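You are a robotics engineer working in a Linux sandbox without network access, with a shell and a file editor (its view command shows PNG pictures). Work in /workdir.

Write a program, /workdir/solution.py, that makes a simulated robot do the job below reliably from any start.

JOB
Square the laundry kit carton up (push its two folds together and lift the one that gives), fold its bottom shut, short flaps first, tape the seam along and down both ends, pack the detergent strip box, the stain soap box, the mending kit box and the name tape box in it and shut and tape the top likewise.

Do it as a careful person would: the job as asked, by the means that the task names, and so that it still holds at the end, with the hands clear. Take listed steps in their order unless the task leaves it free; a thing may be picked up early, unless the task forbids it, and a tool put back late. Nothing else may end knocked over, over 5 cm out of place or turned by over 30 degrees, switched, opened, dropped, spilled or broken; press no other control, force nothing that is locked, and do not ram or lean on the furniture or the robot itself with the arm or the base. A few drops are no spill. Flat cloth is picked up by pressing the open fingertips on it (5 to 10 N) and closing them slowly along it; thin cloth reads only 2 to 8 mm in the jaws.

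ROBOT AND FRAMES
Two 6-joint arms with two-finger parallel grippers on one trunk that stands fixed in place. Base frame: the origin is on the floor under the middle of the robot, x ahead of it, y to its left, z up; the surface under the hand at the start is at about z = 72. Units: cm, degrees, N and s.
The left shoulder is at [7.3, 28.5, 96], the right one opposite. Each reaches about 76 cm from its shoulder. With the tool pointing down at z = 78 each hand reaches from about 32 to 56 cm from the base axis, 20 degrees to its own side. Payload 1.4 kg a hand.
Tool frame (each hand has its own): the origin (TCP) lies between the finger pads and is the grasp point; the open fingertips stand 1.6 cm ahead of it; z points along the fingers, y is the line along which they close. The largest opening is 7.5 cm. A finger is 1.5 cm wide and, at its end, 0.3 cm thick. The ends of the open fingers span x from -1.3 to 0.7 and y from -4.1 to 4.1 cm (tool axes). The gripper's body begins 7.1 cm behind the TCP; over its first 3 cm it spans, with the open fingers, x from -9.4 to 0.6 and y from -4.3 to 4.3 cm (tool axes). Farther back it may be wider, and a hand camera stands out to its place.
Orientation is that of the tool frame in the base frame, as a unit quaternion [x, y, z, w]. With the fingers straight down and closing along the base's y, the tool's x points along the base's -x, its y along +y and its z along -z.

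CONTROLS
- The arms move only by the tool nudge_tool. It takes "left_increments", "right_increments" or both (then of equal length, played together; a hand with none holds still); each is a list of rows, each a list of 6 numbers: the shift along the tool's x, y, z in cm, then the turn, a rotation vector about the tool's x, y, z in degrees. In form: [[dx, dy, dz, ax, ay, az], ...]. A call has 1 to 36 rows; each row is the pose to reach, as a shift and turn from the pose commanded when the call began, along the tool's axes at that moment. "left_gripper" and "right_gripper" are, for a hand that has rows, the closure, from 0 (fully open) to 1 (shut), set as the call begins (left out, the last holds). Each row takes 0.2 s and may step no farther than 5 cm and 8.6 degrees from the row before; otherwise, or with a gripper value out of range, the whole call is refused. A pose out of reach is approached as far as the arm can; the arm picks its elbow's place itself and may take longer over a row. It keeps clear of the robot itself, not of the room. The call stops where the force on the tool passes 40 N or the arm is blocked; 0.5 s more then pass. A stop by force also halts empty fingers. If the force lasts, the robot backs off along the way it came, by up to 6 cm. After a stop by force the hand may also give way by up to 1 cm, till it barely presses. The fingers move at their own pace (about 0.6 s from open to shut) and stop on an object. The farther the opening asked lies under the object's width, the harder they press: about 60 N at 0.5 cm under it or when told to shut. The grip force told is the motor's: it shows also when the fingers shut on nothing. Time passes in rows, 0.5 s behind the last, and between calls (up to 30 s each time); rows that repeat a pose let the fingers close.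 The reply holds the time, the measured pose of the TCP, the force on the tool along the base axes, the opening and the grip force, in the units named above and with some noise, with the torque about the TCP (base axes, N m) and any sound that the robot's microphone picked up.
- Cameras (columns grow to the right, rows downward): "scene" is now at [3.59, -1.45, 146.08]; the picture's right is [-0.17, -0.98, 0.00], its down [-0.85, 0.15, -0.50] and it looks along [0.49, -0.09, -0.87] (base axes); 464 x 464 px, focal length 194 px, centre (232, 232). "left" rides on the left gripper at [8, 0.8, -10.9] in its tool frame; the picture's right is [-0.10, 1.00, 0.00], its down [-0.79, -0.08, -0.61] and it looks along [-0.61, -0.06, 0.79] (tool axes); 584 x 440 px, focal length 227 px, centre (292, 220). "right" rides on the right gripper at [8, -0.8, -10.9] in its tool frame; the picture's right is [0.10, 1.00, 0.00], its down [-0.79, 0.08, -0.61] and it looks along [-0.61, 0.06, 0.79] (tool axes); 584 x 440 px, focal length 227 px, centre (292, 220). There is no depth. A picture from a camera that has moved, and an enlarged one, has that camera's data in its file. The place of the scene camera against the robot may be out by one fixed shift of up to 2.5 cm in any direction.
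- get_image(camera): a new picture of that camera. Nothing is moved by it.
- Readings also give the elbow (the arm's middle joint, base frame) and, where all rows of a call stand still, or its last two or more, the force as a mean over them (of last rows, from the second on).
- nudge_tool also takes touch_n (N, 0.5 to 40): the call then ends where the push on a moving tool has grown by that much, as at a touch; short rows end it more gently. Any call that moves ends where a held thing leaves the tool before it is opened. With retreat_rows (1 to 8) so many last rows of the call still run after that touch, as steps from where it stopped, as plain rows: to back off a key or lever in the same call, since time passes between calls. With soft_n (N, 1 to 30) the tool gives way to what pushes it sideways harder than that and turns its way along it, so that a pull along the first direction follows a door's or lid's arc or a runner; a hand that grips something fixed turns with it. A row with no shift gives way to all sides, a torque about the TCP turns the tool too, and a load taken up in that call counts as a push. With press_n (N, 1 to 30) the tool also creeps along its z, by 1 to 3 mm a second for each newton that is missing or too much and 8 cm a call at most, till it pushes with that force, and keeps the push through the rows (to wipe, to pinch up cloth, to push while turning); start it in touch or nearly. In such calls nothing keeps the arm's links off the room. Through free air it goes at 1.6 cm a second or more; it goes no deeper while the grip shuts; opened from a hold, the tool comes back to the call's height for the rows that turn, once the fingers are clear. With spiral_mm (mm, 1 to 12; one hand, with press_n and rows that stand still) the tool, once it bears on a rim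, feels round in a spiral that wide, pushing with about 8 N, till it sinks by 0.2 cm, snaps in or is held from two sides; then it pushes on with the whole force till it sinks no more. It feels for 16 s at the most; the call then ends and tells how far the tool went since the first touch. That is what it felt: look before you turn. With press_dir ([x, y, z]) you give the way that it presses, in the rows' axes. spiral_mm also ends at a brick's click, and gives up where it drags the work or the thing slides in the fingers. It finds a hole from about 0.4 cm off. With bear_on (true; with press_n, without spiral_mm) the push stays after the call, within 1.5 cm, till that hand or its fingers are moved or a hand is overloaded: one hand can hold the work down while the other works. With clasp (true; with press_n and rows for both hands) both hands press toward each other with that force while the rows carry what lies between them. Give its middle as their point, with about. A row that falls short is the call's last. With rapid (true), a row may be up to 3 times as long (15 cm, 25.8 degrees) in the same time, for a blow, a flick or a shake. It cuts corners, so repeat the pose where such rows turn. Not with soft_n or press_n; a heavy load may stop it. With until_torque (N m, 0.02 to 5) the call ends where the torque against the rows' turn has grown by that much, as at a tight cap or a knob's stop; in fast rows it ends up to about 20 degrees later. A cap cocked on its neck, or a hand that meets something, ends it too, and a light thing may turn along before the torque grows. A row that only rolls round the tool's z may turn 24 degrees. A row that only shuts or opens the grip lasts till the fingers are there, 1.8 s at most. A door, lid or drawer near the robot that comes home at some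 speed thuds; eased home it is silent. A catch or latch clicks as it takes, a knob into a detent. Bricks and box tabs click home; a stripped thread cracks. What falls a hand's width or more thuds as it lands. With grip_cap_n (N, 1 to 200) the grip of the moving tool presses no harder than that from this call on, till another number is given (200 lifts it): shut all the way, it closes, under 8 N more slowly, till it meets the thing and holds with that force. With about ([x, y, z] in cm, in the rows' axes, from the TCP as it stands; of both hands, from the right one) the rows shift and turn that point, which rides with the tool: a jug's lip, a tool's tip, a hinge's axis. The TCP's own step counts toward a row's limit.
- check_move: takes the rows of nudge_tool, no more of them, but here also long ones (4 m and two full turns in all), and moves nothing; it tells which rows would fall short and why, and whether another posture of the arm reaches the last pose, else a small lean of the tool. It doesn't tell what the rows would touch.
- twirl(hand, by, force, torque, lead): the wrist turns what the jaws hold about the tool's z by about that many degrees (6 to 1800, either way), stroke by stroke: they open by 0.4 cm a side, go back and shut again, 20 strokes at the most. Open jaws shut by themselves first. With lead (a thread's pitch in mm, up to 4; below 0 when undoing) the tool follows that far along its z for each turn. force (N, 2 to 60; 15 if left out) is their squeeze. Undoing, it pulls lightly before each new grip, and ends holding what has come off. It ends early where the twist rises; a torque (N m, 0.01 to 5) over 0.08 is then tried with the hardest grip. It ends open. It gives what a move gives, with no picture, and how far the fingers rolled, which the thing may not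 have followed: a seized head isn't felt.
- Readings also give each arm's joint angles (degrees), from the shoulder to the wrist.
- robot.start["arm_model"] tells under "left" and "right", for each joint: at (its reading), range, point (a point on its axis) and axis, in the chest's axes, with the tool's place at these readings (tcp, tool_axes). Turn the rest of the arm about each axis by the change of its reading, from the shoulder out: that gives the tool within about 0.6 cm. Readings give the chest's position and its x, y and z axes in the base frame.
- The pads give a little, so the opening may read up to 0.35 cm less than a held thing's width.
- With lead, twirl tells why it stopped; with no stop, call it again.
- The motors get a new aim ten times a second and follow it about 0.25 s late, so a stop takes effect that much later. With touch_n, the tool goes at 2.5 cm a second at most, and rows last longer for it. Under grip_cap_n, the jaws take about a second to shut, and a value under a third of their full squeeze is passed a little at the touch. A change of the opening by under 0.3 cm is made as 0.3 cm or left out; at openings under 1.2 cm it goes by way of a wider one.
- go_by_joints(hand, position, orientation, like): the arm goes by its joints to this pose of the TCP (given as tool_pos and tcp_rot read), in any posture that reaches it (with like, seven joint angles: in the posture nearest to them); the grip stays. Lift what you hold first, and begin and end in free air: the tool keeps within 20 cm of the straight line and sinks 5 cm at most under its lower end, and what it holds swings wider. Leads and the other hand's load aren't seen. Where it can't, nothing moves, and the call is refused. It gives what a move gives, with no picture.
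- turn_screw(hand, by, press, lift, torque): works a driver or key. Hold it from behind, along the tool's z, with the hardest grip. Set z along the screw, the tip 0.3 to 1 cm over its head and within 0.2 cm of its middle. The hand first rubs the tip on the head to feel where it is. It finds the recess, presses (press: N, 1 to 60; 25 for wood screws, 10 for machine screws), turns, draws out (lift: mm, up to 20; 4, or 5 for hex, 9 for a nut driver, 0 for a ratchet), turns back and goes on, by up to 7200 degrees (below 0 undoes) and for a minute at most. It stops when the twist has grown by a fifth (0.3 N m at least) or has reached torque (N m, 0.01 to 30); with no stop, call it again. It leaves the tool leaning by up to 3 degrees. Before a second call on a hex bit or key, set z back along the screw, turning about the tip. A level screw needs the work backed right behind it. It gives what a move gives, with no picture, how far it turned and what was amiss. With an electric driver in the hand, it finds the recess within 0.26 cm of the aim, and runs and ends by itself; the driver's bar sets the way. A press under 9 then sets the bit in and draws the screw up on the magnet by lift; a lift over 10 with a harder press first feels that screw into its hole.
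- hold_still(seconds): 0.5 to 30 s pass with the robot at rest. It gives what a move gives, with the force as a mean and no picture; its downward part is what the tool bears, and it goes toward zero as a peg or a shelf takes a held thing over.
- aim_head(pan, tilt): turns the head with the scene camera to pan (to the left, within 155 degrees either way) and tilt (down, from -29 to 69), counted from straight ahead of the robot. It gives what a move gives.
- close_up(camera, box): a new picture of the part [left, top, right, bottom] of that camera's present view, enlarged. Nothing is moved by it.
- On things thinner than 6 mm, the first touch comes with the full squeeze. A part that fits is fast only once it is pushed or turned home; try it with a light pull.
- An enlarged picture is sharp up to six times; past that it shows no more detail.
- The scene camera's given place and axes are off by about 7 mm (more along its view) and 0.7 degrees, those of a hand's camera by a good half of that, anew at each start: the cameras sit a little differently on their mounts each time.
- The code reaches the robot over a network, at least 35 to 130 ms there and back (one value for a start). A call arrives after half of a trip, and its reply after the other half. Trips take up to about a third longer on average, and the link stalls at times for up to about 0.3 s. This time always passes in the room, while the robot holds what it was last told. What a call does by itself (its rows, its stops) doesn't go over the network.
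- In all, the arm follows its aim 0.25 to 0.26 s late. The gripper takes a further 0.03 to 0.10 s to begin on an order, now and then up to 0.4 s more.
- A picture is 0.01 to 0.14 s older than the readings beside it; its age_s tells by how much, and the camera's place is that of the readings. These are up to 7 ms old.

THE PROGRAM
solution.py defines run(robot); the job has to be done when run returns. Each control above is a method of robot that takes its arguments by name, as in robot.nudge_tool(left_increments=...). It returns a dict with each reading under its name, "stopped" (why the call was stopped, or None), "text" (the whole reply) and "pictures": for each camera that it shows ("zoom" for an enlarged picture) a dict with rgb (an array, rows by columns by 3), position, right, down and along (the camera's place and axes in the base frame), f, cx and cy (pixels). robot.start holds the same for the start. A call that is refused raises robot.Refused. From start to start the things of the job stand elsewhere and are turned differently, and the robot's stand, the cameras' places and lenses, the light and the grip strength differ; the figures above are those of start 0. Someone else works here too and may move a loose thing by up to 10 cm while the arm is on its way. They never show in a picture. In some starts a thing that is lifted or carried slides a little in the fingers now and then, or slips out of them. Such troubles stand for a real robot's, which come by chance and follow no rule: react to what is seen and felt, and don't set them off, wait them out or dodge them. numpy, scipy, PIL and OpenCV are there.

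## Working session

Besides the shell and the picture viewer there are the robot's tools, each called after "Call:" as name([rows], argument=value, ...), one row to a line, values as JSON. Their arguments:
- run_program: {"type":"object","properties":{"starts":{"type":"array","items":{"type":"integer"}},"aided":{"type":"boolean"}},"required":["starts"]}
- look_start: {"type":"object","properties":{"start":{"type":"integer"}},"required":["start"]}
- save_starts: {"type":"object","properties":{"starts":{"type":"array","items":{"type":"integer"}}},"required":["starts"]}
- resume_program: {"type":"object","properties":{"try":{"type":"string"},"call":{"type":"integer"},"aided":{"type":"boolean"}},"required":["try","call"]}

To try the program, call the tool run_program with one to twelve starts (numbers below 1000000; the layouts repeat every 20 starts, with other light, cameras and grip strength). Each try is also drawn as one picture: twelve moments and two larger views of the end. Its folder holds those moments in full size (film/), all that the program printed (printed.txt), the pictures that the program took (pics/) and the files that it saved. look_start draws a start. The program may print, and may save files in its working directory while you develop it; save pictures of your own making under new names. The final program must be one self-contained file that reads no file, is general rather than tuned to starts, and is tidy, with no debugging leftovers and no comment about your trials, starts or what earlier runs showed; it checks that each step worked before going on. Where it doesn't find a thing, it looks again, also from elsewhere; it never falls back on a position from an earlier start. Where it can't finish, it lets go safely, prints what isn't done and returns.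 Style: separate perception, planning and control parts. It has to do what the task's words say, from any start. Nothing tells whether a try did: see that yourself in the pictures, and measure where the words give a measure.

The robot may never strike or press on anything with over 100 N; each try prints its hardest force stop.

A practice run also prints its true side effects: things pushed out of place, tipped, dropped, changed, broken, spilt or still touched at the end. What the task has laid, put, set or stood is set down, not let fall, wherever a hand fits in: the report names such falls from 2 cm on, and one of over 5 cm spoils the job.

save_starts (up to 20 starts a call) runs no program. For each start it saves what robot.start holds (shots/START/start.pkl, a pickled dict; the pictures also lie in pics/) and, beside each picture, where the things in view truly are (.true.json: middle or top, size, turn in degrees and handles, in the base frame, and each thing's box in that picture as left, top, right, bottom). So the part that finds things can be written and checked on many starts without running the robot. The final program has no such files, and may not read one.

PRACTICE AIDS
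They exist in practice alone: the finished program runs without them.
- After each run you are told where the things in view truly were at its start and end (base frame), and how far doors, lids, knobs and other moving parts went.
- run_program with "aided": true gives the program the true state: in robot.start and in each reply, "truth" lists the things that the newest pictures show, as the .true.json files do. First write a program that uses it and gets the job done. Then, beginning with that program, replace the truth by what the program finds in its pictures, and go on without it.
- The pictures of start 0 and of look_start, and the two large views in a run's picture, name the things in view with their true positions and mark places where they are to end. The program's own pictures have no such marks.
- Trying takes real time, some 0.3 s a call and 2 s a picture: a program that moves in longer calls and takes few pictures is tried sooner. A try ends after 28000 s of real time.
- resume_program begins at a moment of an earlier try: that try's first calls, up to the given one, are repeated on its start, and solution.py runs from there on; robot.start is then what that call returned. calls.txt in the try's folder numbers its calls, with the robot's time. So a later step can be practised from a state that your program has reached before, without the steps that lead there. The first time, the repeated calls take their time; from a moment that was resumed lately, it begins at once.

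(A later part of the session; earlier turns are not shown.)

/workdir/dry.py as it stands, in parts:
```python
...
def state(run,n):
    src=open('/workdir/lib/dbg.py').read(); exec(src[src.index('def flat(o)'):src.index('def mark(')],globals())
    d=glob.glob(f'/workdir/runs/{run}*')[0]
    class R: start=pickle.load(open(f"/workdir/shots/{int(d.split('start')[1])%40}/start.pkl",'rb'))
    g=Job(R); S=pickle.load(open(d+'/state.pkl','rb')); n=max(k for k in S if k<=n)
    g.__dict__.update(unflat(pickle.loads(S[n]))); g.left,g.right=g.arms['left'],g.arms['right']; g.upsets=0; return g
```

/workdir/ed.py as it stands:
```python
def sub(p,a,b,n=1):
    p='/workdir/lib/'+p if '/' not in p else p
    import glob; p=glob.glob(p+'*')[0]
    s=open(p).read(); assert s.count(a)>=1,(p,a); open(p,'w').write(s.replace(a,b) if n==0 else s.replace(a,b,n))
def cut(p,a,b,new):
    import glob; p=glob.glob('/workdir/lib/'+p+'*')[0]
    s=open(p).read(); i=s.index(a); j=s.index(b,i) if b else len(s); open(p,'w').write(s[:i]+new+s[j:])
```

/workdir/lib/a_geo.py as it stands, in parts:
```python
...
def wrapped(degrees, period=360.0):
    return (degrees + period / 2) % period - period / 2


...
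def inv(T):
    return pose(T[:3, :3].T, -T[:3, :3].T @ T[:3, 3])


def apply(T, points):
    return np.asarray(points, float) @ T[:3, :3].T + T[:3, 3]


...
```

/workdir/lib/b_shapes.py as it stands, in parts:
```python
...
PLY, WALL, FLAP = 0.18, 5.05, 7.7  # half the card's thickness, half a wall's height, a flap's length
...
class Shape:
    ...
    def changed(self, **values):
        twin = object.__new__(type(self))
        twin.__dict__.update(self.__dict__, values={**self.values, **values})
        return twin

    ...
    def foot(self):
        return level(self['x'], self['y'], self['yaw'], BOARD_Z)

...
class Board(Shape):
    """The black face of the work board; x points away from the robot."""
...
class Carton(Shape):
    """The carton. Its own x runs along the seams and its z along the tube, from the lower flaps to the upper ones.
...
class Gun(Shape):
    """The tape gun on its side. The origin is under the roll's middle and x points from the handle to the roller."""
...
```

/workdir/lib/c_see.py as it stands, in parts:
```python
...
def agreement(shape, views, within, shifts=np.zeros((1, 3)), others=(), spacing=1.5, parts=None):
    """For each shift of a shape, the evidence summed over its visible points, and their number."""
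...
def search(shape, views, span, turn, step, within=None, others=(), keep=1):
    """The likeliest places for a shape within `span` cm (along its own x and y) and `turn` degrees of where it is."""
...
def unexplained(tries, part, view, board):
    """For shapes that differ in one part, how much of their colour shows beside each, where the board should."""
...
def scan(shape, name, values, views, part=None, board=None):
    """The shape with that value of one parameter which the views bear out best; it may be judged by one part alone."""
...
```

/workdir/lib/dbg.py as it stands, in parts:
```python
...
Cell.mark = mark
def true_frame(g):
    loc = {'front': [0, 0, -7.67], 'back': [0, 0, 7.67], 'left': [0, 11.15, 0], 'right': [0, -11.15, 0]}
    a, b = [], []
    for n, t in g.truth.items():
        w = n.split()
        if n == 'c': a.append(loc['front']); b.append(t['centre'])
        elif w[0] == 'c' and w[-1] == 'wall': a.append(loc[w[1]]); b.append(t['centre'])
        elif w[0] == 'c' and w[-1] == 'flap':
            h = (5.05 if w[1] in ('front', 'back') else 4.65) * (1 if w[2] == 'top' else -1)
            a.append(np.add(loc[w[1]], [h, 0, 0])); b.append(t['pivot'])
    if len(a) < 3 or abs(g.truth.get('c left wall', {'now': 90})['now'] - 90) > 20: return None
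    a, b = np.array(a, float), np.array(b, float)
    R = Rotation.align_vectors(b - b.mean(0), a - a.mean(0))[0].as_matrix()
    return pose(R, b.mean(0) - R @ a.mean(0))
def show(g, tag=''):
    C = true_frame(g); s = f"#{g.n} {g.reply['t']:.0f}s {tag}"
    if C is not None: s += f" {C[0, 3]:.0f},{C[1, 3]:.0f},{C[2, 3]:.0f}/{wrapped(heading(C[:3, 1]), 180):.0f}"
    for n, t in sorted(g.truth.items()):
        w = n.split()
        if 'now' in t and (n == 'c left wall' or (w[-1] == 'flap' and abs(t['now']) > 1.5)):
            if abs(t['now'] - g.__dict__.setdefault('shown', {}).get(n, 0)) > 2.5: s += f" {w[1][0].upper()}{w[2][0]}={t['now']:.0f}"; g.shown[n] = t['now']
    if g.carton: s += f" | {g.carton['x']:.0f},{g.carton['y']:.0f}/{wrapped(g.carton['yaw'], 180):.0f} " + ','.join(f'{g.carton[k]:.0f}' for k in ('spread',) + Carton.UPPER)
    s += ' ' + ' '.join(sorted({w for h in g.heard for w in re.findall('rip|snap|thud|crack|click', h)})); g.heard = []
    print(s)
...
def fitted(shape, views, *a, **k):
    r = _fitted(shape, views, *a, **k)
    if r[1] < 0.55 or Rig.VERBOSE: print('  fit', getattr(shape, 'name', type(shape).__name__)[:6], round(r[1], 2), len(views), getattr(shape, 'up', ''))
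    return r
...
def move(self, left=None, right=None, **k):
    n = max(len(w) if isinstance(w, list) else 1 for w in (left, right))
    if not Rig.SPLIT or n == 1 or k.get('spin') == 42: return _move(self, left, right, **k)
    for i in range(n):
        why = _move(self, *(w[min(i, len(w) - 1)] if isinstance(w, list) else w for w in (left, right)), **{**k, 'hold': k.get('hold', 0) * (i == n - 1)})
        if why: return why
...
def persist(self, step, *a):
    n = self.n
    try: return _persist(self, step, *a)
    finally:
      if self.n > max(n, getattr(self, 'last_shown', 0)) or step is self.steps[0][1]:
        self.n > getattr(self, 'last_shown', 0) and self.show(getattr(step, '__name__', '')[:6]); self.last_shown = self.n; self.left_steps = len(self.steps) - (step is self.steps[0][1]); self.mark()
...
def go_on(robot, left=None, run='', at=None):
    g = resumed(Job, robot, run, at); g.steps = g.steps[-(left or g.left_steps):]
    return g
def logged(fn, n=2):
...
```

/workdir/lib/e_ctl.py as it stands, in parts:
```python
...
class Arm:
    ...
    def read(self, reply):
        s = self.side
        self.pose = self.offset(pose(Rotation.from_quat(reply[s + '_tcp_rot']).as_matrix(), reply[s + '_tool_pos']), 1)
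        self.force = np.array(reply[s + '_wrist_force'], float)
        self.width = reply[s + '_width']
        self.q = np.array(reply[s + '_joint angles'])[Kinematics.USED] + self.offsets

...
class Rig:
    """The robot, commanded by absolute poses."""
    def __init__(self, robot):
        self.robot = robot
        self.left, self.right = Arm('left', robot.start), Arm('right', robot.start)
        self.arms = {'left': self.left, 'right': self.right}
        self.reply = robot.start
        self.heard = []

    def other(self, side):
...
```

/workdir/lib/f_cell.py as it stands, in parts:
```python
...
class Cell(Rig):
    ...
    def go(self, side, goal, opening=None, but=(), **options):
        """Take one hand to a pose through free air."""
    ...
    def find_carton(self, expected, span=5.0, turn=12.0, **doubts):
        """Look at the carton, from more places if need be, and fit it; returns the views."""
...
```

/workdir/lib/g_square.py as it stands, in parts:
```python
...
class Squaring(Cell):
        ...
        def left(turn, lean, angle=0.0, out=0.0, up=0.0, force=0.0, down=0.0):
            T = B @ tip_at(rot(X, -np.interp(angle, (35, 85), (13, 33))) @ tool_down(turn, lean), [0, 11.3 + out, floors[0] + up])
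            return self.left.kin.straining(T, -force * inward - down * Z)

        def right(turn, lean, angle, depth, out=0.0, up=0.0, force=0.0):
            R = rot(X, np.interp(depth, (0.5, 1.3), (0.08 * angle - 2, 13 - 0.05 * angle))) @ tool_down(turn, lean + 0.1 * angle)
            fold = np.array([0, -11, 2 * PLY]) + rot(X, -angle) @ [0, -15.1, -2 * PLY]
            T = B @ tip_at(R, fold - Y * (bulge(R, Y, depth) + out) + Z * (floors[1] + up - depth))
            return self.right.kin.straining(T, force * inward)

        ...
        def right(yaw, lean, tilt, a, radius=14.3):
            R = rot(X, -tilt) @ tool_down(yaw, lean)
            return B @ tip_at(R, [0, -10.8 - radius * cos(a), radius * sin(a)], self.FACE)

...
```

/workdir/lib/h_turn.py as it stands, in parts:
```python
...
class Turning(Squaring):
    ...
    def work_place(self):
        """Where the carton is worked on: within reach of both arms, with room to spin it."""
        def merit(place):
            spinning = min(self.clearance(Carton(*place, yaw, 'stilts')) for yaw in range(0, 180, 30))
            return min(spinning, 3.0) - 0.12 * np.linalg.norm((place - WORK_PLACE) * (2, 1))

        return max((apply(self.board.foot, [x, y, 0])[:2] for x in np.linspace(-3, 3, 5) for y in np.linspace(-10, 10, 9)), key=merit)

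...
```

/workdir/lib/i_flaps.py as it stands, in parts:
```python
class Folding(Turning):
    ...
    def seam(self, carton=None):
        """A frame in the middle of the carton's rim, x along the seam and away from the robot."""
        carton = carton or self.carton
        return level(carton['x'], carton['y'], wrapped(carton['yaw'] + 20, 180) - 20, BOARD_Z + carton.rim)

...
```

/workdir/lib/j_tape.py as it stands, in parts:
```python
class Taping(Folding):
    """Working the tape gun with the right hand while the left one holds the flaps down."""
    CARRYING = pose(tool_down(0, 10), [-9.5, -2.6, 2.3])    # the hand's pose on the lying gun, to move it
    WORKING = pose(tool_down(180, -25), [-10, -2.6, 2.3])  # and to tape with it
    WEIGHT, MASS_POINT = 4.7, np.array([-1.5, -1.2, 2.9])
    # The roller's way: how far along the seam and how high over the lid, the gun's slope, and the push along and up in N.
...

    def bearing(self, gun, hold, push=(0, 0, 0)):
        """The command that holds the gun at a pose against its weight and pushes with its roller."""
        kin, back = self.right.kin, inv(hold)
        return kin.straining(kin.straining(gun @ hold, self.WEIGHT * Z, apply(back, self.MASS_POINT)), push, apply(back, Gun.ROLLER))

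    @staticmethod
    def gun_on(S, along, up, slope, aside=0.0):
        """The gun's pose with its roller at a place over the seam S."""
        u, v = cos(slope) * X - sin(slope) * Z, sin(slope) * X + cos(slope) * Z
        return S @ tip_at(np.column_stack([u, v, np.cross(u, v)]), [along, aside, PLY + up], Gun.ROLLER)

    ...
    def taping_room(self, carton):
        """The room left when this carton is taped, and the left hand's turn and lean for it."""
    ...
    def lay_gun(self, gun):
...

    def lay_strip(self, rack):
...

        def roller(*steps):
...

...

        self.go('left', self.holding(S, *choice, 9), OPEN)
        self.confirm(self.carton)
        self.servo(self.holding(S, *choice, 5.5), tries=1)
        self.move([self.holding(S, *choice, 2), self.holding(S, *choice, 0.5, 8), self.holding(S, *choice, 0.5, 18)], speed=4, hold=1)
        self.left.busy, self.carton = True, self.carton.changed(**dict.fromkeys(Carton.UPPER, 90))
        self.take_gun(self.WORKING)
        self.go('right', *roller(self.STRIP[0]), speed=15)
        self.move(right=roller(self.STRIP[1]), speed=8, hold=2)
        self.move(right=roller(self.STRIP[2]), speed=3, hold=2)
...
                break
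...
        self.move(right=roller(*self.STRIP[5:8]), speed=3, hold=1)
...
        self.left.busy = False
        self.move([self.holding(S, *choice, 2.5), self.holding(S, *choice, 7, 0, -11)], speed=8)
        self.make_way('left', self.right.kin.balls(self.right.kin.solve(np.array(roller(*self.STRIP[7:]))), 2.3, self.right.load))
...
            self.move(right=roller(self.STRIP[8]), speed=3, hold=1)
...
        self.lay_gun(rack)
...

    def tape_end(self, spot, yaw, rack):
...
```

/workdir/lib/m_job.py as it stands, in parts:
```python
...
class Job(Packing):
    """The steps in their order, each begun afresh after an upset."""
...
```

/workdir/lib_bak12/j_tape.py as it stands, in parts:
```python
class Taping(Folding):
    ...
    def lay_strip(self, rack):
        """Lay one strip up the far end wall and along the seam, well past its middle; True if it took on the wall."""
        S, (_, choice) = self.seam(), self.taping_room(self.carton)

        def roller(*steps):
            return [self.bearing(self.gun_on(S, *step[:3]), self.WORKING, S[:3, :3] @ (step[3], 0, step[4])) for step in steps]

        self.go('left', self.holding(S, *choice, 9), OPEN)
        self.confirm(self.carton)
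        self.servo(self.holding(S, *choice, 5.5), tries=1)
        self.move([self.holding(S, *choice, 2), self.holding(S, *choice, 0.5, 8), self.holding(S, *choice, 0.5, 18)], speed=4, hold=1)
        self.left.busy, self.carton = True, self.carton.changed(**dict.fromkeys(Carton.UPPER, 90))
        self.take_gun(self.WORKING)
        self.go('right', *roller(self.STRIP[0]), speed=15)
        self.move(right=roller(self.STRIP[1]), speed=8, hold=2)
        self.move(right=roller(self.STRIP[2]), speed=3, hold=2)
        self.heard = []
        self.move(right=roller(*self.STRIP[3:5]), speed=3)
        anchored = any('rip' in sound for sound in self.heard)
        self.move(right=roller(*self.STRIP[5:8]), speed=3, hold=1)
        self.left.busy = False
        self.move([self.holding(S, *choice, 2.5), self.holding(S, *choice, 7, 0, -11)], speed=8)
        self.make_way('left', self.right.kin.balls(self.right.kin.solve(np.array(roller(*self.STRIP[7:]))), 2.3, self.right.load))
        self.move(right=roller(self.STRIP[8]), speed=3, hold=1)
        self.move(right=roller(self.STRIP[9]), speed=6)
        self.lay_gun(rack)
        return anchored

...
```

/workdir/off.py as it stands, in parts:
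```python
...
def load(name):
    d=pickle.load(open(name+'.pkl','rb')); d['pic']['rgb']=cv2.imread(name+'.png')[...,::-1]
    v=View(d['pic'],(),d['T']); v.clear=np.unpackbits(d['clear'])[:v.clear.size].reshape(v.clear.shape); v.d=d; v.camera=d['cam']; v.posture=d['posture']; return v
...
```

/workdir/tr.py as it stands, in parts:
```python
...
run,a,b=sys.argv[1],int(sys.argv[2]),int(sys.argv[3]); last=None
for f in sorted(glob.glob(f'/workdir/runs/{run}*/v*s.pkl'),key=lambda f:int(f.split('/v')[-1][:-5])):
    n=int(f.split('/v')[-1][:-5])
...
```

Call:
resume_program(try="105_start27", call=243, aided=true)

```text
start 27: the program ran to its end; ended at 609 s after 44 calls; force stops 0; side effects: lk carton back bottom is still touched; lk carton front bottom is still touched; lk gun is still touched; picture: runs/106_start27/film.png
truly, at the start (base frame, cm): laundry kit carton middle [34.7, -2.9, 73.1], turned -92.0 degrees; detergent strip box middle [53.7, 18.3, 74.3], turned 18.0 degrees; laundry kit carton inside top [30.3, -2.8, 80.7], turned -92.0 degrees; stain soap box middle [40.4, 17.2, 74.4], turned -65.0 degrees; mending kit box middle [31.5, 19.7, 74.0], turned -89.0 degrees; name tape box middle [24.0, 21.9, 74.1], turned -95.0 degrees; laundry kit carton back wall middle [34.3, -17.9, 74.0], turned to 178.0 degrees (shut 90.0, open 0.0); black work board middle [35.5, -11.5, 72.4], turned -92.0 degrees; laundry kit carton back bottom flap middle [25.4, -17.6, 74.0], turned to 0.0 degrees (shut 90.0, open 0.0); laundry kit carton front bottom flap middle [25.9, -2.7, 73.1], turned to 0.0 degrees (shut 90.0, open 0.0); laundry kit carton left wall middle [34.9, 0.6, 73.7], turned to 2.0 degrees (shut 90.0, open 0.0); laundry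 kit carton left bottom flap middle [26.4, 0.8, 73.7], turned to 0.0 degrees (shut 90.0, open 0.0); laundry kit carton right wall middle [34.2, -21.5, 73.3], turned to 2.0 degrees (shut 90.0, open 0.0); laundry kit carton right bottom flap middle [25.7, -21.2, 73.3], turned to -0.0 degrees (shut 90.0, open 0.0); laundry kit carton back top flap middle [43.1, -18.2, 74.0], turned to 0.0 degrees (shut 90.0, open 0.0); laundry kit carton front top flap middle [43.6, -3.2, 73.1], turned to 0.0 degrees (shut 90.0, open 0.0)
truly, at the end (base frame, cm): laundry kit carton middle [30.3, -15.7, 85.5], turned -39.0 degrees; detergent strip box middle [53.8, 18.2, 74.3], turned 18.0 degrees; laundry kit carton inside top [35.1, -9.7, 90.0], turned -39.0 degrees; stain soap box middle [40.4, 17.2, 74.4], turned -65.0 degrees; mending kit box middle [31.5, 19.6, 74.0], turned -89.0 degrees; name tape box middle [24.1, 21.9, 74.1], turned -95.0 degrees; laundry kit carton left bottom flap middle [29.2, -5.0, 89.8], turned to 96.6 degrees (shut 90.0, open 0.0); laundry kit carton left wall middle [26.3, -2.7, 85.5], turned to 90.7 degrees (shut 90.0, open 0.0); red tape gun middle [36.7, -10.5, 106.9], turned -42.0 degrees; laundry kit carton back bottom flap middle [37.3, -6.6, 90.6], turned to 90.7 degrees (shut 90.0, open 0.0); laundry kit carton front bottom flap middle [32.6, -12.7, 90.6], turned to 90.8 degrees (shut 90.0, open 0.0); laundry kit carton back wall middle [39.7, -3.6, 85.5], turned to 89.3 degrees (shut 90.0, open 0.0); laundry kit carton left top flap middle [26.3, -2.7, 77.0], turned to 0.1 degrees (shut 90.0, open 0.0); laundry kit carton right bottom flap middle [40.7, -14.3, 89.6], turned to 99.3 degrees (shut 90.0, open 0.0); laundry kit carton front top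 flap middle [30.4, -15.6, 76.7], turned to 3.1 degrees (shut 90.0, open 0.0); laundry kit carton right wall middle [43.7, -16.6, 85.5], turned to 90.7 degrees (shut 90.0, open 0.0)
truly, parts that move: laundry kit carton back wall turns from 90 (shut) to 0 (open) degrees: 178 at the start, 45.4 to 178 on the way, 89.3 at the end; laundry kit carton back bottom flap turns from 90 (shut) to 0 (open) degrees: 0 at the start, -35.9 to 90.7 on the way, 90.7 at the end; laundry kit carton front bottom flap turns from 90 (shut) to 0 (open) degrees: 0 at the start, -38.9 to 90.8 on the way, 90.8 at the end; laundry kit carton left wall turns from 90 (shut) to 0 (open) degrees: 2 at the start, 2 to 134.6 on the way, 90.7 at the end; laundry kit carton left bottom flap turns from 90 (shut) to 0 (open) degrees: 0 at the start, 0 to 159 on the way, 96.6 at the end; laundry kit carton right wall turns from 90 (shut) to 0 (open) degrees: 2 at the start, 2 to 134.6 on the way, 90.7 at the end; laundry kit carton right bottom flap turns from 90 (shut) to 0 (open) degrees: -0 at the start, -0 to 163.3 on the way, 99.3 at the end; laundry kit carton back top flap turns from 90 (shut) to 0 (open) degrees: 0 at the start, -1.1 to 2.2 on the way, -0.7 at the end
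resumed 105_start27 213 201.3
  confirm tape gun 0.52 0.61 [0.5 3.3] 2
gun {'x': np.float64(38.53684371355795), 'y': np.float64(-41.64405255817009), 'yaw': np.float64(31.946463732573186)} {'name': 'red tape gun', 'centre'
236 [12.6 -5.  84. ] roller [12.65  0.15 -4.61] 84 F [ 6. -1. -5.] ['rip']
237 [12.6  -2.75 82.  ] roller [12.69  0.66 -2.04] 82 F [ 5. -0. -4.] ['rip']
238 [12.6 -0.5 80. ] roller [7.42 0.98 0.36] 88 F [ 1. -0. -2.] []
239 [12.4  0.2 79. ] roller [6.71 0.24 0.32] 88 F [ 0.  0. -4.] ['snap, rip']
242 [12.2  0.9 78. ] roller [ 6.35 -0.38  0.35] 88 F [ 0. -0. -3.] []
245 [11.6   1.07 77.  ] roller [ 6.07 -0.75  0.32] 86 F [-0. -1. -2.] ['rip']
248 [11.    1.25 76.  ] roller [ 5.87 -0.89  0.23] 85 F [1. 1. 3.] []
251 [ 9.5   1.25 74.  ] roller [ 5.3  -0.75  0.24] 81 F [ 0. -1.  3.] []
254 [ 8.    1.25 72.  ] roller [ 4.78 -0.78  0.23] 78 F [2. 0. 4.] []
257 [ 4.5   1.25 67.  ] roller [ 2.43 -0.72  0.28] 71 F [2. 0. 4.] ['rip, rip']
{'name': 'red tape gun', 'centre': [36.7, -10.5, 106.9], 'size': [30.7, 12.5, 5.8], 'yaw': -42.0, 'tilt': 89, 'foot_top_z': [90.3, 123.6], 'handles':
```

```bash
cd /workdir; cat > e1.py <<'EOF'
from ed import *
cut('j_', "    STRIP = (", "    def bearing", '''    STRIP = ((19, 5, 80, 0, 0), (16, -5, 84, 0, 0), (12.6, -5, 84, -5, 0), (12.6, -2.8, 82, -4, 1), (12.6, 1, 79, -2.2, 1),
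             (10.7, 1.25, 76, -1, -7), (8, 1.25, 72, -1.5, -8), (4.5, 1.25, 67, -1, -8), (-5, 1.25, 55, -1.5, -8), (-5, 14, 55, 0, 0))

''')
cut('j_', "    def lay_strip(self, rack):", "        self.go('left', self.holding", '''    def lay_strip(self, rack):
        """Lay one strip up the far end wall and along the seam, well past its middle; True if it came off the roll in one piece."""
        S, (_, choice), off = self.seam(), self.taping_room(self.carton), np.zeros(5)

        def roller(*steps):
            return [self.bearing(self.gun_on(S, *step[:3]), self.WORKING, S[:3, :3] @ (step[3], 0, step[4])) for step in steps + off]

        def rolled():
            return apply(inv(S) @ self.right.pose @ inv(self.WORKING), Gun.ROLLER)[::2] - (0, PLY)

''')
cut('j_', "        self.heard = []\n", "        self.left.busy = False", '''        wall, self.heard = rolled()[0], []
        off[0] = np.clip(wall - self.STRIP[2][0], -1.5, 1.5)
        self.move(right=roller(self.STRIP[3]), speed=3)
        for up in np.arange(-1.8, 4, 0.55):  # feel for the edge: a roller that flies over it breaks the tape
            self.move(right=roller((self.STRIP[4][0], up, *self.STRIP[4][2:])), speed=2, hold=1)
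            print('  edge', round(up, 1), rolled(), self.heard[-1:])
            if rolled()[0] < wall - 0.9:
                break
        off[1] = np.clip(rolled()[1] - self.STRIP[5][1], -2, 2)
        self.move(right=roller(*self.STRIP[5:8]), speed=3, hold=1)
        print('  lid', rolled(), self.heard)
        whole = 'rip' in str(self.heard) and 'snap' not in str(self.heard) and rolled()[0] < self.STRIP[6][0]
''')
sub('j_', '''        self.move(right=roller(self.STRIP[8]), speed=3, hold=1)
        self.move(right=roller(self.STRIP[9]), speed=6)
        self.lay_gun(rack)
        return anchored
''', '''        if rolled()[0] < self.STRIP[6][0]:
            self.move(right=roller(self.STRIP[8]), speed=3, hold=1)
        self.move(right=roller((rolled()[0] - off[0], *self.STRIP[9][1:])), speed=6)
        self.lay_gun(rack)
        return whole
''')
sub('j_', "anchored", "whole", 0)
EOF
python3 e1.py
cat > lib/x3.py <<'EOF'
def run(robot):
    g=go_on(robot,6,'105_start27',213)
    def work():
        g.find_carton(g.carton); c=g.carton
        g.persist(g.tape_end,c,c['yaw'],g.gun.changed())
        cy=Job.carry
        def carry(self,*a):
            Rig.VERBOSE=Rig.SPLIT=self.carton.stance=='lying' or abs(wrapped(self.carton['yaw']-85,180))<25; self.body=1
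            try: return cy(self,*a)
            finally: Rig.VERBOSE=Rig.SPLIT=False
        Job.carry=carry
        g.persist(g.turn_over,g.work_place())
    logged(work, 1)
EOF
./mkj x3
```

```text
(no output)
```

Call:
resume_program(try="105_start27", call=243, aided=true)

```text
start 27: the program ran to its end; ended at 757 s after 109 calls; force stops 0; side effects: none; picture: runs/107_start27/film.png
truly, at the start (base frame, cm): laundry kit carton middle [34.7, -2.9, 73.1], turned -92.0 degrees; detergent strip box middle [53.7, 18.3, 74.3], turned 18.0 degrees; laundry kit carton inside top [30.3, -2.8, 80.7], turned -92.0 degrees; stain soap box middle [40.4, 17.2, 74.4], turned -65.0 degrees; mending kit box middle [31.5, 19.7, 74.0], turned -89.0 degrees; name tape box middle [24.0, 21.9, 74.1], turned -95.0 degrees; laundry kit carton back wall middle [34.3, -17.9, 74.0], turned to 178.0 degrees (shut 90.0, open 0.0); black work board middle [35.5, -11.5, 72.4], turned -92.0 degrees; laundry kit carton back bottom flap middle [25.4, -17.6, 74.0], turned to 0.0 degrees (shut 90.0, open 0.0); laundry kit carton front bottom flap middle [25.9, -2.7, 73.1], turned to 0.0 degrees (shut 90.0, open 0.0); laundry kit carton left wall middle [34.9, 0.6, 73.7], turned to 2.0 degrees (shut 90.0, open 0.0); laundry kit carton left bottom flap middle [26.4, 0.8, 73.7], turned to 0.0 degrees (shut 90.0, open 0.0); laundry kit carton right wall middle [34.2, -21.5, 73.3], turned to 2.0 degrees (shut 90.0, open 0.0); laundry kit carton right bottom flap middle [25.7, -21.2, 73.3], turned to -0.0 degrees (shut 90.0, open 0.0); laundry kit carton back top flap middle [43.1, -18.2, 74.0], turned to 0.0 degrees (shut 90.0, open 0.0); laundry kit carton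 front top flap middle [43.6, -3.2, 73.1], turned to 0.0 degrees (shut 90.0, open 0.0)
truly, at the end (base frame, cm): laundry kit carton middle [43.5, -10.4, 78.1], turned -99.0 degrees; detergent strip box middle [53.8, 18.2, 74.3], turned 18.0 degrees; laundry kit carton inside top [35.9, -9.2, 73.7], turned -99.0 degrees; stain soap box middle [40.4, 17.2, 74.4], turned -65.0 degrees; mending kit box middle [31.5, 19.6, 74.0], turned -89.0 degrees; name tape box middle [24.1, 21.9, 74.1], turned -95.0 degrees; laundry kit carton back top flap middle [28.3, -7.8, 87.0], turned to 0.4 degrees (shut 90.0, open 0.0); laundry kit carton right top flap middle [34.2, -20.1, 86.6], turned to 0.9 degrees (shut 90.0, open 0.0); laundry kit carton left top flap middle [37.6, 2.0, 86.6], turned to 0.1 degrees (shut 90.0, open 0.0); laundry kit carton back wall middle [28.3, -7.8, 78.1], turned to 89.3 degrees (shut 90.0, open 0.0); laundry kit carton front top flap middle [43.4, -10.4, 87.0], turned to 1.2 degrees (shut 90.0, open 0.0); laundry kit carton right wall middle [34.2, -20.2, 78.1], turned to 90.7 degrees (shut 90.0, open 0.0); laundry kit carton left wall middle [37.6, 2.0, 78.1], turned to 90.7 degrees (shut 90.0, open 0.0); laundry kit carton back bottom flap middle [32.1, -8.4, 73.1], turned to 90.6 degrees (shut 90.0, open 0.0); laundry kit carton right bottom flap middle [34.8, -16.4, 74.0], turned to 98.1 degrees (shut 90.0, open 0.0); black work board middle [35.5, -11.5, 72.4], turned -92.0 degrees
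truly, parts that move: laundry kit carton back wall turns from 90 (shut) to 0 (open) degrees: 178 at the start, 89.3 to 178 on the way, 89.3 at the end; laundry kit carton back bottom flap turns from 90 (shut) to 0 (open) degrees: 0 at the start, 0 to 90.7 on the way, 90.6 at the end; laundry kit carton front bottom flap turns from 90 (shut) to 0 (open) degrees: 0 at the start, 0 to 90.8 on the way, 90.7 at the end; laundry kit carton left wall turns from 90 (shut) to 0 (open) degrees: 2 at the start, 2 to 90.7 on the way, 90.7 at the end; laundry kit carton left bottom flap turns from 90 (shut) to 0 (open) degrees: 0 at the start, 0 to 96.7 on the way, 95.4 at the end; laundry kit carton right wall turns from 90 (shut) to 0 (open) degrees: 2 at the start, 2 to 90.7 on the way, 90.7 at the end; laundry kit carton right bottom flap turns from 90 (shut) to 0 (open) degrees: -0 at the start, -0 to 99.4 on the way, 98.1 at the end; laundry kit carton back top flap turns from 90 (shut) to 0 (open) degrees: 0 at the start, 0 to 1.9 on the way, 0.4 at the end
resumed 105_start27 213 201.3
#322 757s turn_o 36,-9,78/81 | 37,-9/81 90,0,0,0,0
```

```bash
cd /workdir; cut -c1-215 runs/107_start27/log.txt | sed 's/ c=[^ ]*//g; s/ top=[^ ]*//'
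```

```text
  confirm tape gun 0.52 0.61 [0.5 3.3] 2
  edge -1.8 [12.85 -0.98] ['rip']
  edge -1.2 [12.4 -0.5] ['rip']
  edge -0.7 [11.9  -0.04] ['rip']
  edge -0.1 [10.78  0.16] ['rip']
  lid [3.87 0.01] ['rip', 'rip, rip, rip']
  taped True 1.0
#260 647s tape_e 35,-10,86/-38 | 36,-10/-38 90,90,90,90,90 rip snap
  pair -99.0 ((0, 38, 0, 0.6), (60, 38, 0, 0.6))
  pinch 5.0 4.9 23.1
  tip {-365: np.float64(1.1), -185: np.float64(1.6)}
#277 R p=38.1,-24.2,91.9 F=-1,-0,1 Bb=91 Fb=91 Lb=96 Rb=99 C=33.5,-8.7,85.5 tilt=-90 seam=86/-0  
#278 L p=40.6,5.0,92.0 F=-2,-0,-0 C=33.5,-8.7,85.5 tilt=-90 seam=86/0  
#282 L p=40.5,4.8,87.1 F=-0,0,0 R p=38.0,-23.7,87.0 F=-1,-2,-1 C=33.5,-8.7,85.5 tilt=-90 seam=86/0  
#283 L p=40.2,3.0,86.8 F=-0,0,2 R p=38.2,-21.8,86.7 F=0,-0,-1 C=33.5,-8.7,85.5 tilt=-90 seam=86/0  
#284 L p=39.9,1.9,87.2 F=1,11,2 R p=38.3,-20.5,87.3 F=1,-10,3 C=33.6,-8.8,85.5 tilt=-90 seam=85/0  
  pinch 9.0 10.6 22.5
#285 L p=40.5,1.8,89.2 F=3,7,0 R p=38.9,-20.7,89.2 F=2,-10,0 C=34.4,-9.0,86.7 tilt=-80 seam=85/-0  
#286 L p=41.7,1.4,91.7 F=2,7,1 R p=39.7,-21.0,91.8 F=0,-7,-0 C=36.8,-9.4,87.7 tilt=-58 seam=85/-0  
#287 L p=43.3,1.1,92.7 F=2,7,-0 R p=40.9,-21.2,92.9 F=1,-8,0 C=39.6,-9.8,88.1 tilt=-39 seam=84/-1  
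#288 L p=45.6,0.6,92.0 F=1,7,-1 R p=42.8,-21.6,92.4 F=0,-8,1 C=43.1,-10.5,87.2 tilt=-23 seam=83/-2  
#289 L p=45.6,0.7,91.1 F=0,8,-0 R p=42.7,-21.6,91.4 F=-1,-7,0 C=43.0,-10.4,86.3 tilt=-25 seam=83/-1  
#290 L p=42.6,1.2,89.8 F=2,6,1 R p=39.6,-21.1,90.1 F=1,-9,-1 C=40.2,-9.9,84.9 tilt=-22 seam=83/-1  
#291 L p=39.5,1.9,88.0 F=2,7,-1 R p=36.3,-20.5,88.2 F=-0,-6,0 C=37.9,-9.4,83.2 tilt=-12 seam=83/-1  
#292 L p=36.5,2.3,85.6 F=1,7,-0 R p=33.3,-20.1,85.7 F=-1,-7,-0 C=35.8,-9.0,81.0 tilt=-2 seam=83/-1  
#293 L p=37.1,4.1,85.6 F=0,-0,-1 R p=33.1,-21.9,85.7 F=1,-0,-1 C=35.4,-8.9,80.8 tilt=-0 seam=83/-0  
#294 L p=37.4,5.7,90.5 F=1,-1,-1 R p=32.9,-23.6,90.6 F=1,0,-0 C=35.4,-8.9,80.8 tilt=-0 seam=83/-0  
  tip {-187: np.float64(2.1)}
#300 R p=37.5,-24.3,86.0 F=0,0,0 C=35.4,-8.9,80.8 tilt=-0 seam=83/-0  
#301 L p=41.4,5.0,86.2 F=-3,0,0 C=35.4,-8.9,80.8 tilt=-0 seam=83/-0  
#305 L p=41.4,4.5,81.2 F=1,0,1 R p=37.7,-24.1,80.9 F=-0,0,1 C=35.4,-8.9,80.8 tilt=-0 seam=83/-0  
#306 L p=40.9,2.8,80.9 F=-1,0,1 R p=37.8,-22.1,80.8 F=-0,1,0 C=35.4,-8.9,80.8 tilt=-0 seam=83/-0  
#307 L p=40.8,1.6,81.3 F=2,10,1 R p=38.0,-20.9,81.2 F=-1,-9,1 C=35.4,-9.1,80.8 tilt=-0 seam=83/-0  
  pinch 9.0 9.4 22.6
#308 L p=41.1,1.6,82.7 F=3,7,-2 R p=38.3,-20.9,82.7 F=-0,-8,-1 C=35.8,-9.2,81.8 tilt=8 seam=83/-0  
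#309 L p=41.7,1.4,84.6 F=3,6,-0 R p=38.7,-21.0,84.6 F=1,-7,-1 C=37.1,-9.4,82.3 tilt=34 seam=82/-1  
#310 L p=42.5,1.3,85.4 F=2,7,-1 R p=39.2,-21.0,85.6 F=0,-6,0 C=40.4,-9.9,82.3 tilt=80 seam=81/-1  
#311 L p=43.5,1.1,85.3 F=2,6,-1 R p=40.1,-21.1,85.4 F=-0,-7,0 C=41.3,-10.0,82.2 tilt=81 seam=81/-1  
#312 L p=43.6,1.1,84.4 F=2,7,0 R p=40.0,-21.2,84.3 F=-2,-8,-0 C=41.3,-10.0,81.2 tilt=80 seam=80/-1  
#313 L p=41.5,1.5,83.4 F=1,7,0 R p=38.2,-20.8,83.5 F=0,-7,-1 C=39.3,-9.7,80.2 tilt=80 seam=81/-1  
#314 L p=39.6,1.8,82.6 F=2,6,-1 R p=36.0,-20.6,82.7 F=0,-5,-1 C=37.4,-9.4,79.4 tilt=81 seam=80/-1  
#315 L p=37.8,2.2,81.6 F=2,7,1 R p=34.0,-20.2,81.3 F=0,-8,-0 C=36.0,-9.1,78.3 tilt=88 seam=80/-0  
#316 L p=38.5,4.1,81.4 F=0,0,-1 R p=34.3,-22.2,81.3 F=0,-1,-1 C=35.9,-9.1,78.1 tilt=90 seam=81/0  
#317 L p=38.5,5.5,86.3 F=0,-1,-1 R p=34.0,-23.7,86.2 F=-1,-0,-1 C=35.9,-9.1,78.1 tilt=90 seam=81/0  
#322 757s turn_o 36,-9,78/81 | 37,-9/81 90,0,0,0,0 
```

```bash
cd /workdir; cat > t2.py <<'EOF'
exec(open('dry.py').read())
src=open('/workdir/lib/dbg.py').read(); exec(src[src.index('def true_frame'):src.index('def show')])
for run in sorted(glob.glob('runs/105_*'))+['runs/104_start21']:
    fs=sorted(glob.glob(run+'/v*s.pkl')); last=None
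    for f in fs:
        n=int(f[-8:-5]); names=[f[:-4],f'{run}/v{n+1:03d}l',f'{run}/v{n+2:03d}r']
        if not all(os.path.exists(x+'.pkl') for x in names): continue
        ds=[pickle.load(open(x+'.pkl','rb')) for x in names]
        class G: truth=ds[0]['truth']
        C=true_frame(G)
        if C is None or abs(C[2,0])<.99 or min(np.linalg.norm(d['T'][:3,3]-C[:3,3]) for d in ds[1:])<27: continue
        end='top' if C[2,0]>0 else 'bottom'; A={k.split()[1]:t['now'] for k,t in G.truth.items() if k.endswith(end+' flap')}
        if len(A)<4 or max(A['front'],A['back'])>20 or max(A['front'],A['back'])>-5: continue
        key=tuple(np.round(np.array(list(A.values()))/10))
        if key==last: continue
        last=key; V=[load(x) for x in names]; board=Board(**ds[0]['board'])
        c=Carton(**ds[0]['carton'][0],stance=ds[0]['carton'][1]).changed(spread=90,**dict(zip(Carton.UPPER,(90,-12)*2)))
        c=search(c,V,4,10,1.0)[0]
        for part,name in ((5,'long+'),(7,'long-')): c=scan(c,name,np.arange(-45,92,5),V,part,board)
        c,r=fitted(c,V,1.5,5,**{'long+':6,'long-':6})
        s=f"{run[-6:]} {n} {end[0]} r={r:.2f}"
        for part,name,sg in ((4,'short+',1),(6,'short-',-1)):
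            t=A['left' if C[:3,1]@c.foot[:3,0]*sg>0 else 'right']; vals=np.arange(110,-75,-5)
            tries=[c.changed(**{name:v}) for v in vals]; sums=[agreement(e,V,.35,spacing=1.,parts=[part]) for e in tries]
            m=np.array([a[0]-.4*b[0] for a,b in sums])-sum(unexplained(tries,part,v,board) for v in V); q=np.array([a[0]/(b[0]+8) for a,b in sums])
            i=np.argmax(np.where(vals>=80,m,-99)); j=np.argmax(np.where(vals<=5,m,-99))
            s+=f" | true {t:4.0f} shut {vals[i]:3d} {m[i]:3.0f} {q[i]:.2f} open {vals[j]:3d} {m[j]:3.0f} {q[j]:.2f}"
        print(s,flush=True)
EOF
python3 t2.py
```

```text
tart21 103 b r=0.76 | true   -0 shut  85   5 0.42 open   0  17 0.65 | true    1 shut  80  18 0.56 open   0  39 0.76
tart21 122 b r=0.86 | true  100 shut 100  38 0.88 open   5 -48 0.56 | true  101 shut 110  49 0.86 open   5  -4 0.44
tart21 389 t r=0.83 | true  -27 shut  80  -2 0.64 open -30  37 0.88 | true  -28 shut  85   9 0.65 open -25  66 0.91
tart21 404 t r=0.84 | true  -27 shut  80  -3 0.54 open -30  18 0.74 | true  -28 shut  85  13 0.61 open -25  18 0.76
tart21 451 t r=0.67 | true  -27 shut  85  -0 0.48 open -25  11 0.68 | true  -28 shut  80   4 0.43 open -30  20 0.77
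tart21 459 t r=0.75 | true  -27 shut  80  -7 0.53 open -30  25 0.81 | true  -28 shut  85  11 0.58 open -25  31 0.83
tart21 473 t r=0.78 | true  -27 shut  80   2 0.62 open -25  33 0.85 | true  -28 shut  85   6 0.47 open -30  22 0.78
tart21 522 t r=0.74 | true  -27 shut  80  -5 0.54 open -30  26 0.82 | true  -28 shut  80  13 0.61 open -25  36 0.86
tart21 547 t r=0.80 | true  -27 shut  90 -17 0.56 open -25  46 0.89 | true  -28 shut  85  23 0.65 open -30  62 0.88
tart21 552 t r=0.70 | true  -27 shut  80   5 0.50 open -25  23 0.82 | true  -28 shut  80  14 0.54 open -30  39 0.84
tart21 574 t r=0.84 | true  100 shut 105  22 0.88 open   5  23 0.65 | true   90 shut  95  45 0.88 open   5  14 0.49
tart22 107 b r=0.76 | true    0 shut  85   5 0.43 open   5  14 0.62 | true   -0 shut  85   7 0.47 open -10  21 0.64
tart22 129 b r=0.76 | true   43 shut  80   9 0.48 open   5  13 0.49 | true   43 shut  90   3 0.39 open -25  -8 0.25
tart22 137 b r=0.69 | true   43 shut  95  -3 0.33 open   0   4 0.43 | true   43 shut  90   3 0.39 open   5 -19 0.11
tart22 173 b r=0.89 | true  100 shut  95  21 0.75 open   5  13 0.52 | true  101 shut  95  20 0.78 open -30  -9 0.27
tart23 120 b r=0.85 | true   97 shut 100  43 0.89 open   5 -35 0.60 | true   99 shut 105  58 0.91 open -70 -30 0.18
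tart23 545 t r=0.82 | true  -32 shut  85 -12 0.68 open -35  53 0.86 | true  -31 shut  90 -10 0.73 open -30  65 0.89
tart23 632 t r=0.74 | true  -32 shut 105 -11 0.59 open -35  56 0.88 | true  -31 shut  85 -34 0.67 open -30  63 0.88
tart23 637 t r=0.70 | true  -32 shut  85   7 0.50 open -25  14 0.67 | true  -31 shut  85 -35 0.55 open -30  37 0.80
tart23 660 t r=0.77 | true  100 shut 100  49 0.91 open -15  34 0.68 | true   72 shut  80  42 0.78 open   5 -21 0.23
tart23 664 t r=0.83 | true  100 shut 100  30 0.85 open   5  12 0.48 | true   72 shut  80  32 0.79 open -55  -4 0.33
tart23 689 t r=0.65 | true  100 shut  95  19 0.72 open   5  -6 0.27 | true   72 shut  80  24 0.64 open   5  -4 0.35
tart23 709 t r=0.78 | true  100 shut 105  46 0.90 open -10  31 0.64 | true   90 shut  90  59 0.90 open   5 -12 0.28
tart25 105 b r=0.76 | true   -0 shut 100   7 0.45 open   0  19 0.64 | true   -0 shut 100   6 0.51 open   0  51 0.84
tart25 123 b r=0.88 | true   99 shut 100  37 0.86 open   5 -48 0.47 | true  100 shut 105  45 0.86 open  -5 -23 0.35
tart25 427 t r=0.83 | true  -35 shut  95 -44 0.63 open -35  56 0.85 | true  -33 shut  80   2 0.63 open -35  39 0.80
tart25 434 t r=0.88 | true  -35 shut  85   8 0.52 open -35  19 0.75 | true  -33 shut  85   9 0.55 open -35   7 0.56
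tart25 478 t r=0.76 | true  -35 shut  85   5 0.51 open -35  19 0.77 | true  -33 shut  80  -6 0.58 open -35  27 0.76
tart25 520 t r=0.76 | true  -35 shut 110 -44 0.58 open -30  63 0.86 | true  -33 shut  80  -0 0.67 open -35  41 0.85
tart25 524 t r=0.73 | true  -35 shut  85 -19 0.49 open -30  35 0.80 | true  -33 shut  80  10 0.54 open -30  25 0.83
tart25 546 t r=0.77 | true   57 shut  80  10 0.53 open -55 -14 0.27 | true  105 shut 105  39 0.88 open  -5  26 0.60
tart25 550 t r=0.82 | true   57 shut  80   3 0.52 open -65 -11 0.29 | true  105 shut  80  31 0.72 open  -5  12 0.48
tart25 576 t r=0.68 | true   57 shut  80   8 0.45 open   5   7 0.43 | true  105 shut 100  34 0.84 open  -5   3 0.43
tart25 596 t r=0.83 | true   89 shut  90  46 0.88 open -65 -14 0.25 | true  105 shut 105  39 0.87 open  -5  29 0.61
tart26 103 b r=0.80 | true    0 shut  85   7 0.46 open   0  21 0.72 | true    0 shut 105  26 0.63 open   0  55 0.87
tart26 118 b r=0.64 | true   34 shut  95  -5 0.43 open   5  -8 0.52 | true   34 shut  85  -4 0.32 open  -5 -11 0.29
tart26 133 b r=0.65 | true   34 shut  80  10 0.49 open   5  -9 0.49 | true   34 shut  80  -3 0.35 open   5   4 0.41
tart26 149 b r=0.86 | true   96 shut  95  40 0.88 open   5 -38 0.62 | true  100 shut  95  61 0.91 open   5  -1 0.37
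tart27 104 b r=0.82 | true    0 shut  90   5 0.43 open   0  22 0.75 | true   -0 shut  85  14 0.54 open   0  39 0.76
tart27 121 b r=0.85 | true  100 shut 100  39 0.89 open   5  16 0.53 | true   97 shut  95  45 0.90 open   5  21 0.54
tart21 397 t r=0.82 | true  -30 shut  80  -6 0.64 open -30  39 0.85 | true  -29 shut  90  13 0.64 open -30  62 0.89
tart21 414 t r=0.82 | true  -30 shut  80  -5 0.53 open -35  20 0.76 | true  -29 shut  90  14 0.58 open -25  20 0.79
tart21 489 t r=0.71 | true  -49 shut  80 -64 0.69 open -50  49 0.89 | true  -29 shut 110  26 0.59 open -25  68 0.88
tart21 549 t r=0.82 | true  -57 shut  80 -49 0.61 open -60  50 0.90 | true  -29 shut 110  25 0.63 open -30  64 0.88
tart21 564 t r=0.77 | true  -57 shut  85 -37 0.58 open -55  45 0.90 | true  -29 shut 110  22 0.60 open -30  69 0.91
tart21 569 t r=0.70 | true  -57 shut  80 -17 0.48 open -50  16 0.72 | true  -29 shut  90  14 0.52 open -30  40 0.85
tart21 591 t r=0.86 | true  -57 shut  85 -37 0.62 open -60  44 0.89 | true   90 shut  85  40 0.88 open   5   5 0.42
```

```bash
cd /workdir; ls; wc -l lib/*.py; cat mkj; ls runs | tail -20
```

```text
cam.pkl
dev
dry.py
e1.py
ed.py
lib
lib_bak10
lib_bak11
lib_bak12
mk
mk.sh
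mkj
mont.py
off.py
pics
runs
sh.py
shots
solution.py
start0
t.py
t1.py
t2.py
t_az.py
t_cam.py
t_cam2.py
t_cam3.py
t_first.py
t_fl.py
t_gun.py
t_spot.py
t_su.py
t_things.py
tr.py
v
   247 lib/a_geo.py
   131 lib/b_shapes.py
   339 lib/c_see.py
   142 lib/d_room.py
   149 lib/dbg.py
   194 lib/e_ctl.py
   330 lib/f_cell.py
   142 lib/g_square.py
   219 lib/h_turn.py
   149 lib/i_flaps.py
   159 lib/j_tape.py
   204 lib/k_pack.py
    97 lib/m_job.py
    26 lib/x1.py
     9 lib/x2.py
    13 lib/x3.py
     2 lib/x4.py
  2552 total
#!/bin/bash
cd /workdir; ./mk a_ b_ c_ d_ e_ f_ g_ h_ i_ j_ k_ m_ dbg ${1:-x4}
096_start24
096_start33
096_start37
097_start37
098_start21
099_start21
100_start21
101_start21
102_start21
103_start21
103_start33
104_start21
105_start21
105_start22
105_start23
105_start25
105_start26
105_start27
106_start27
107_start27
```

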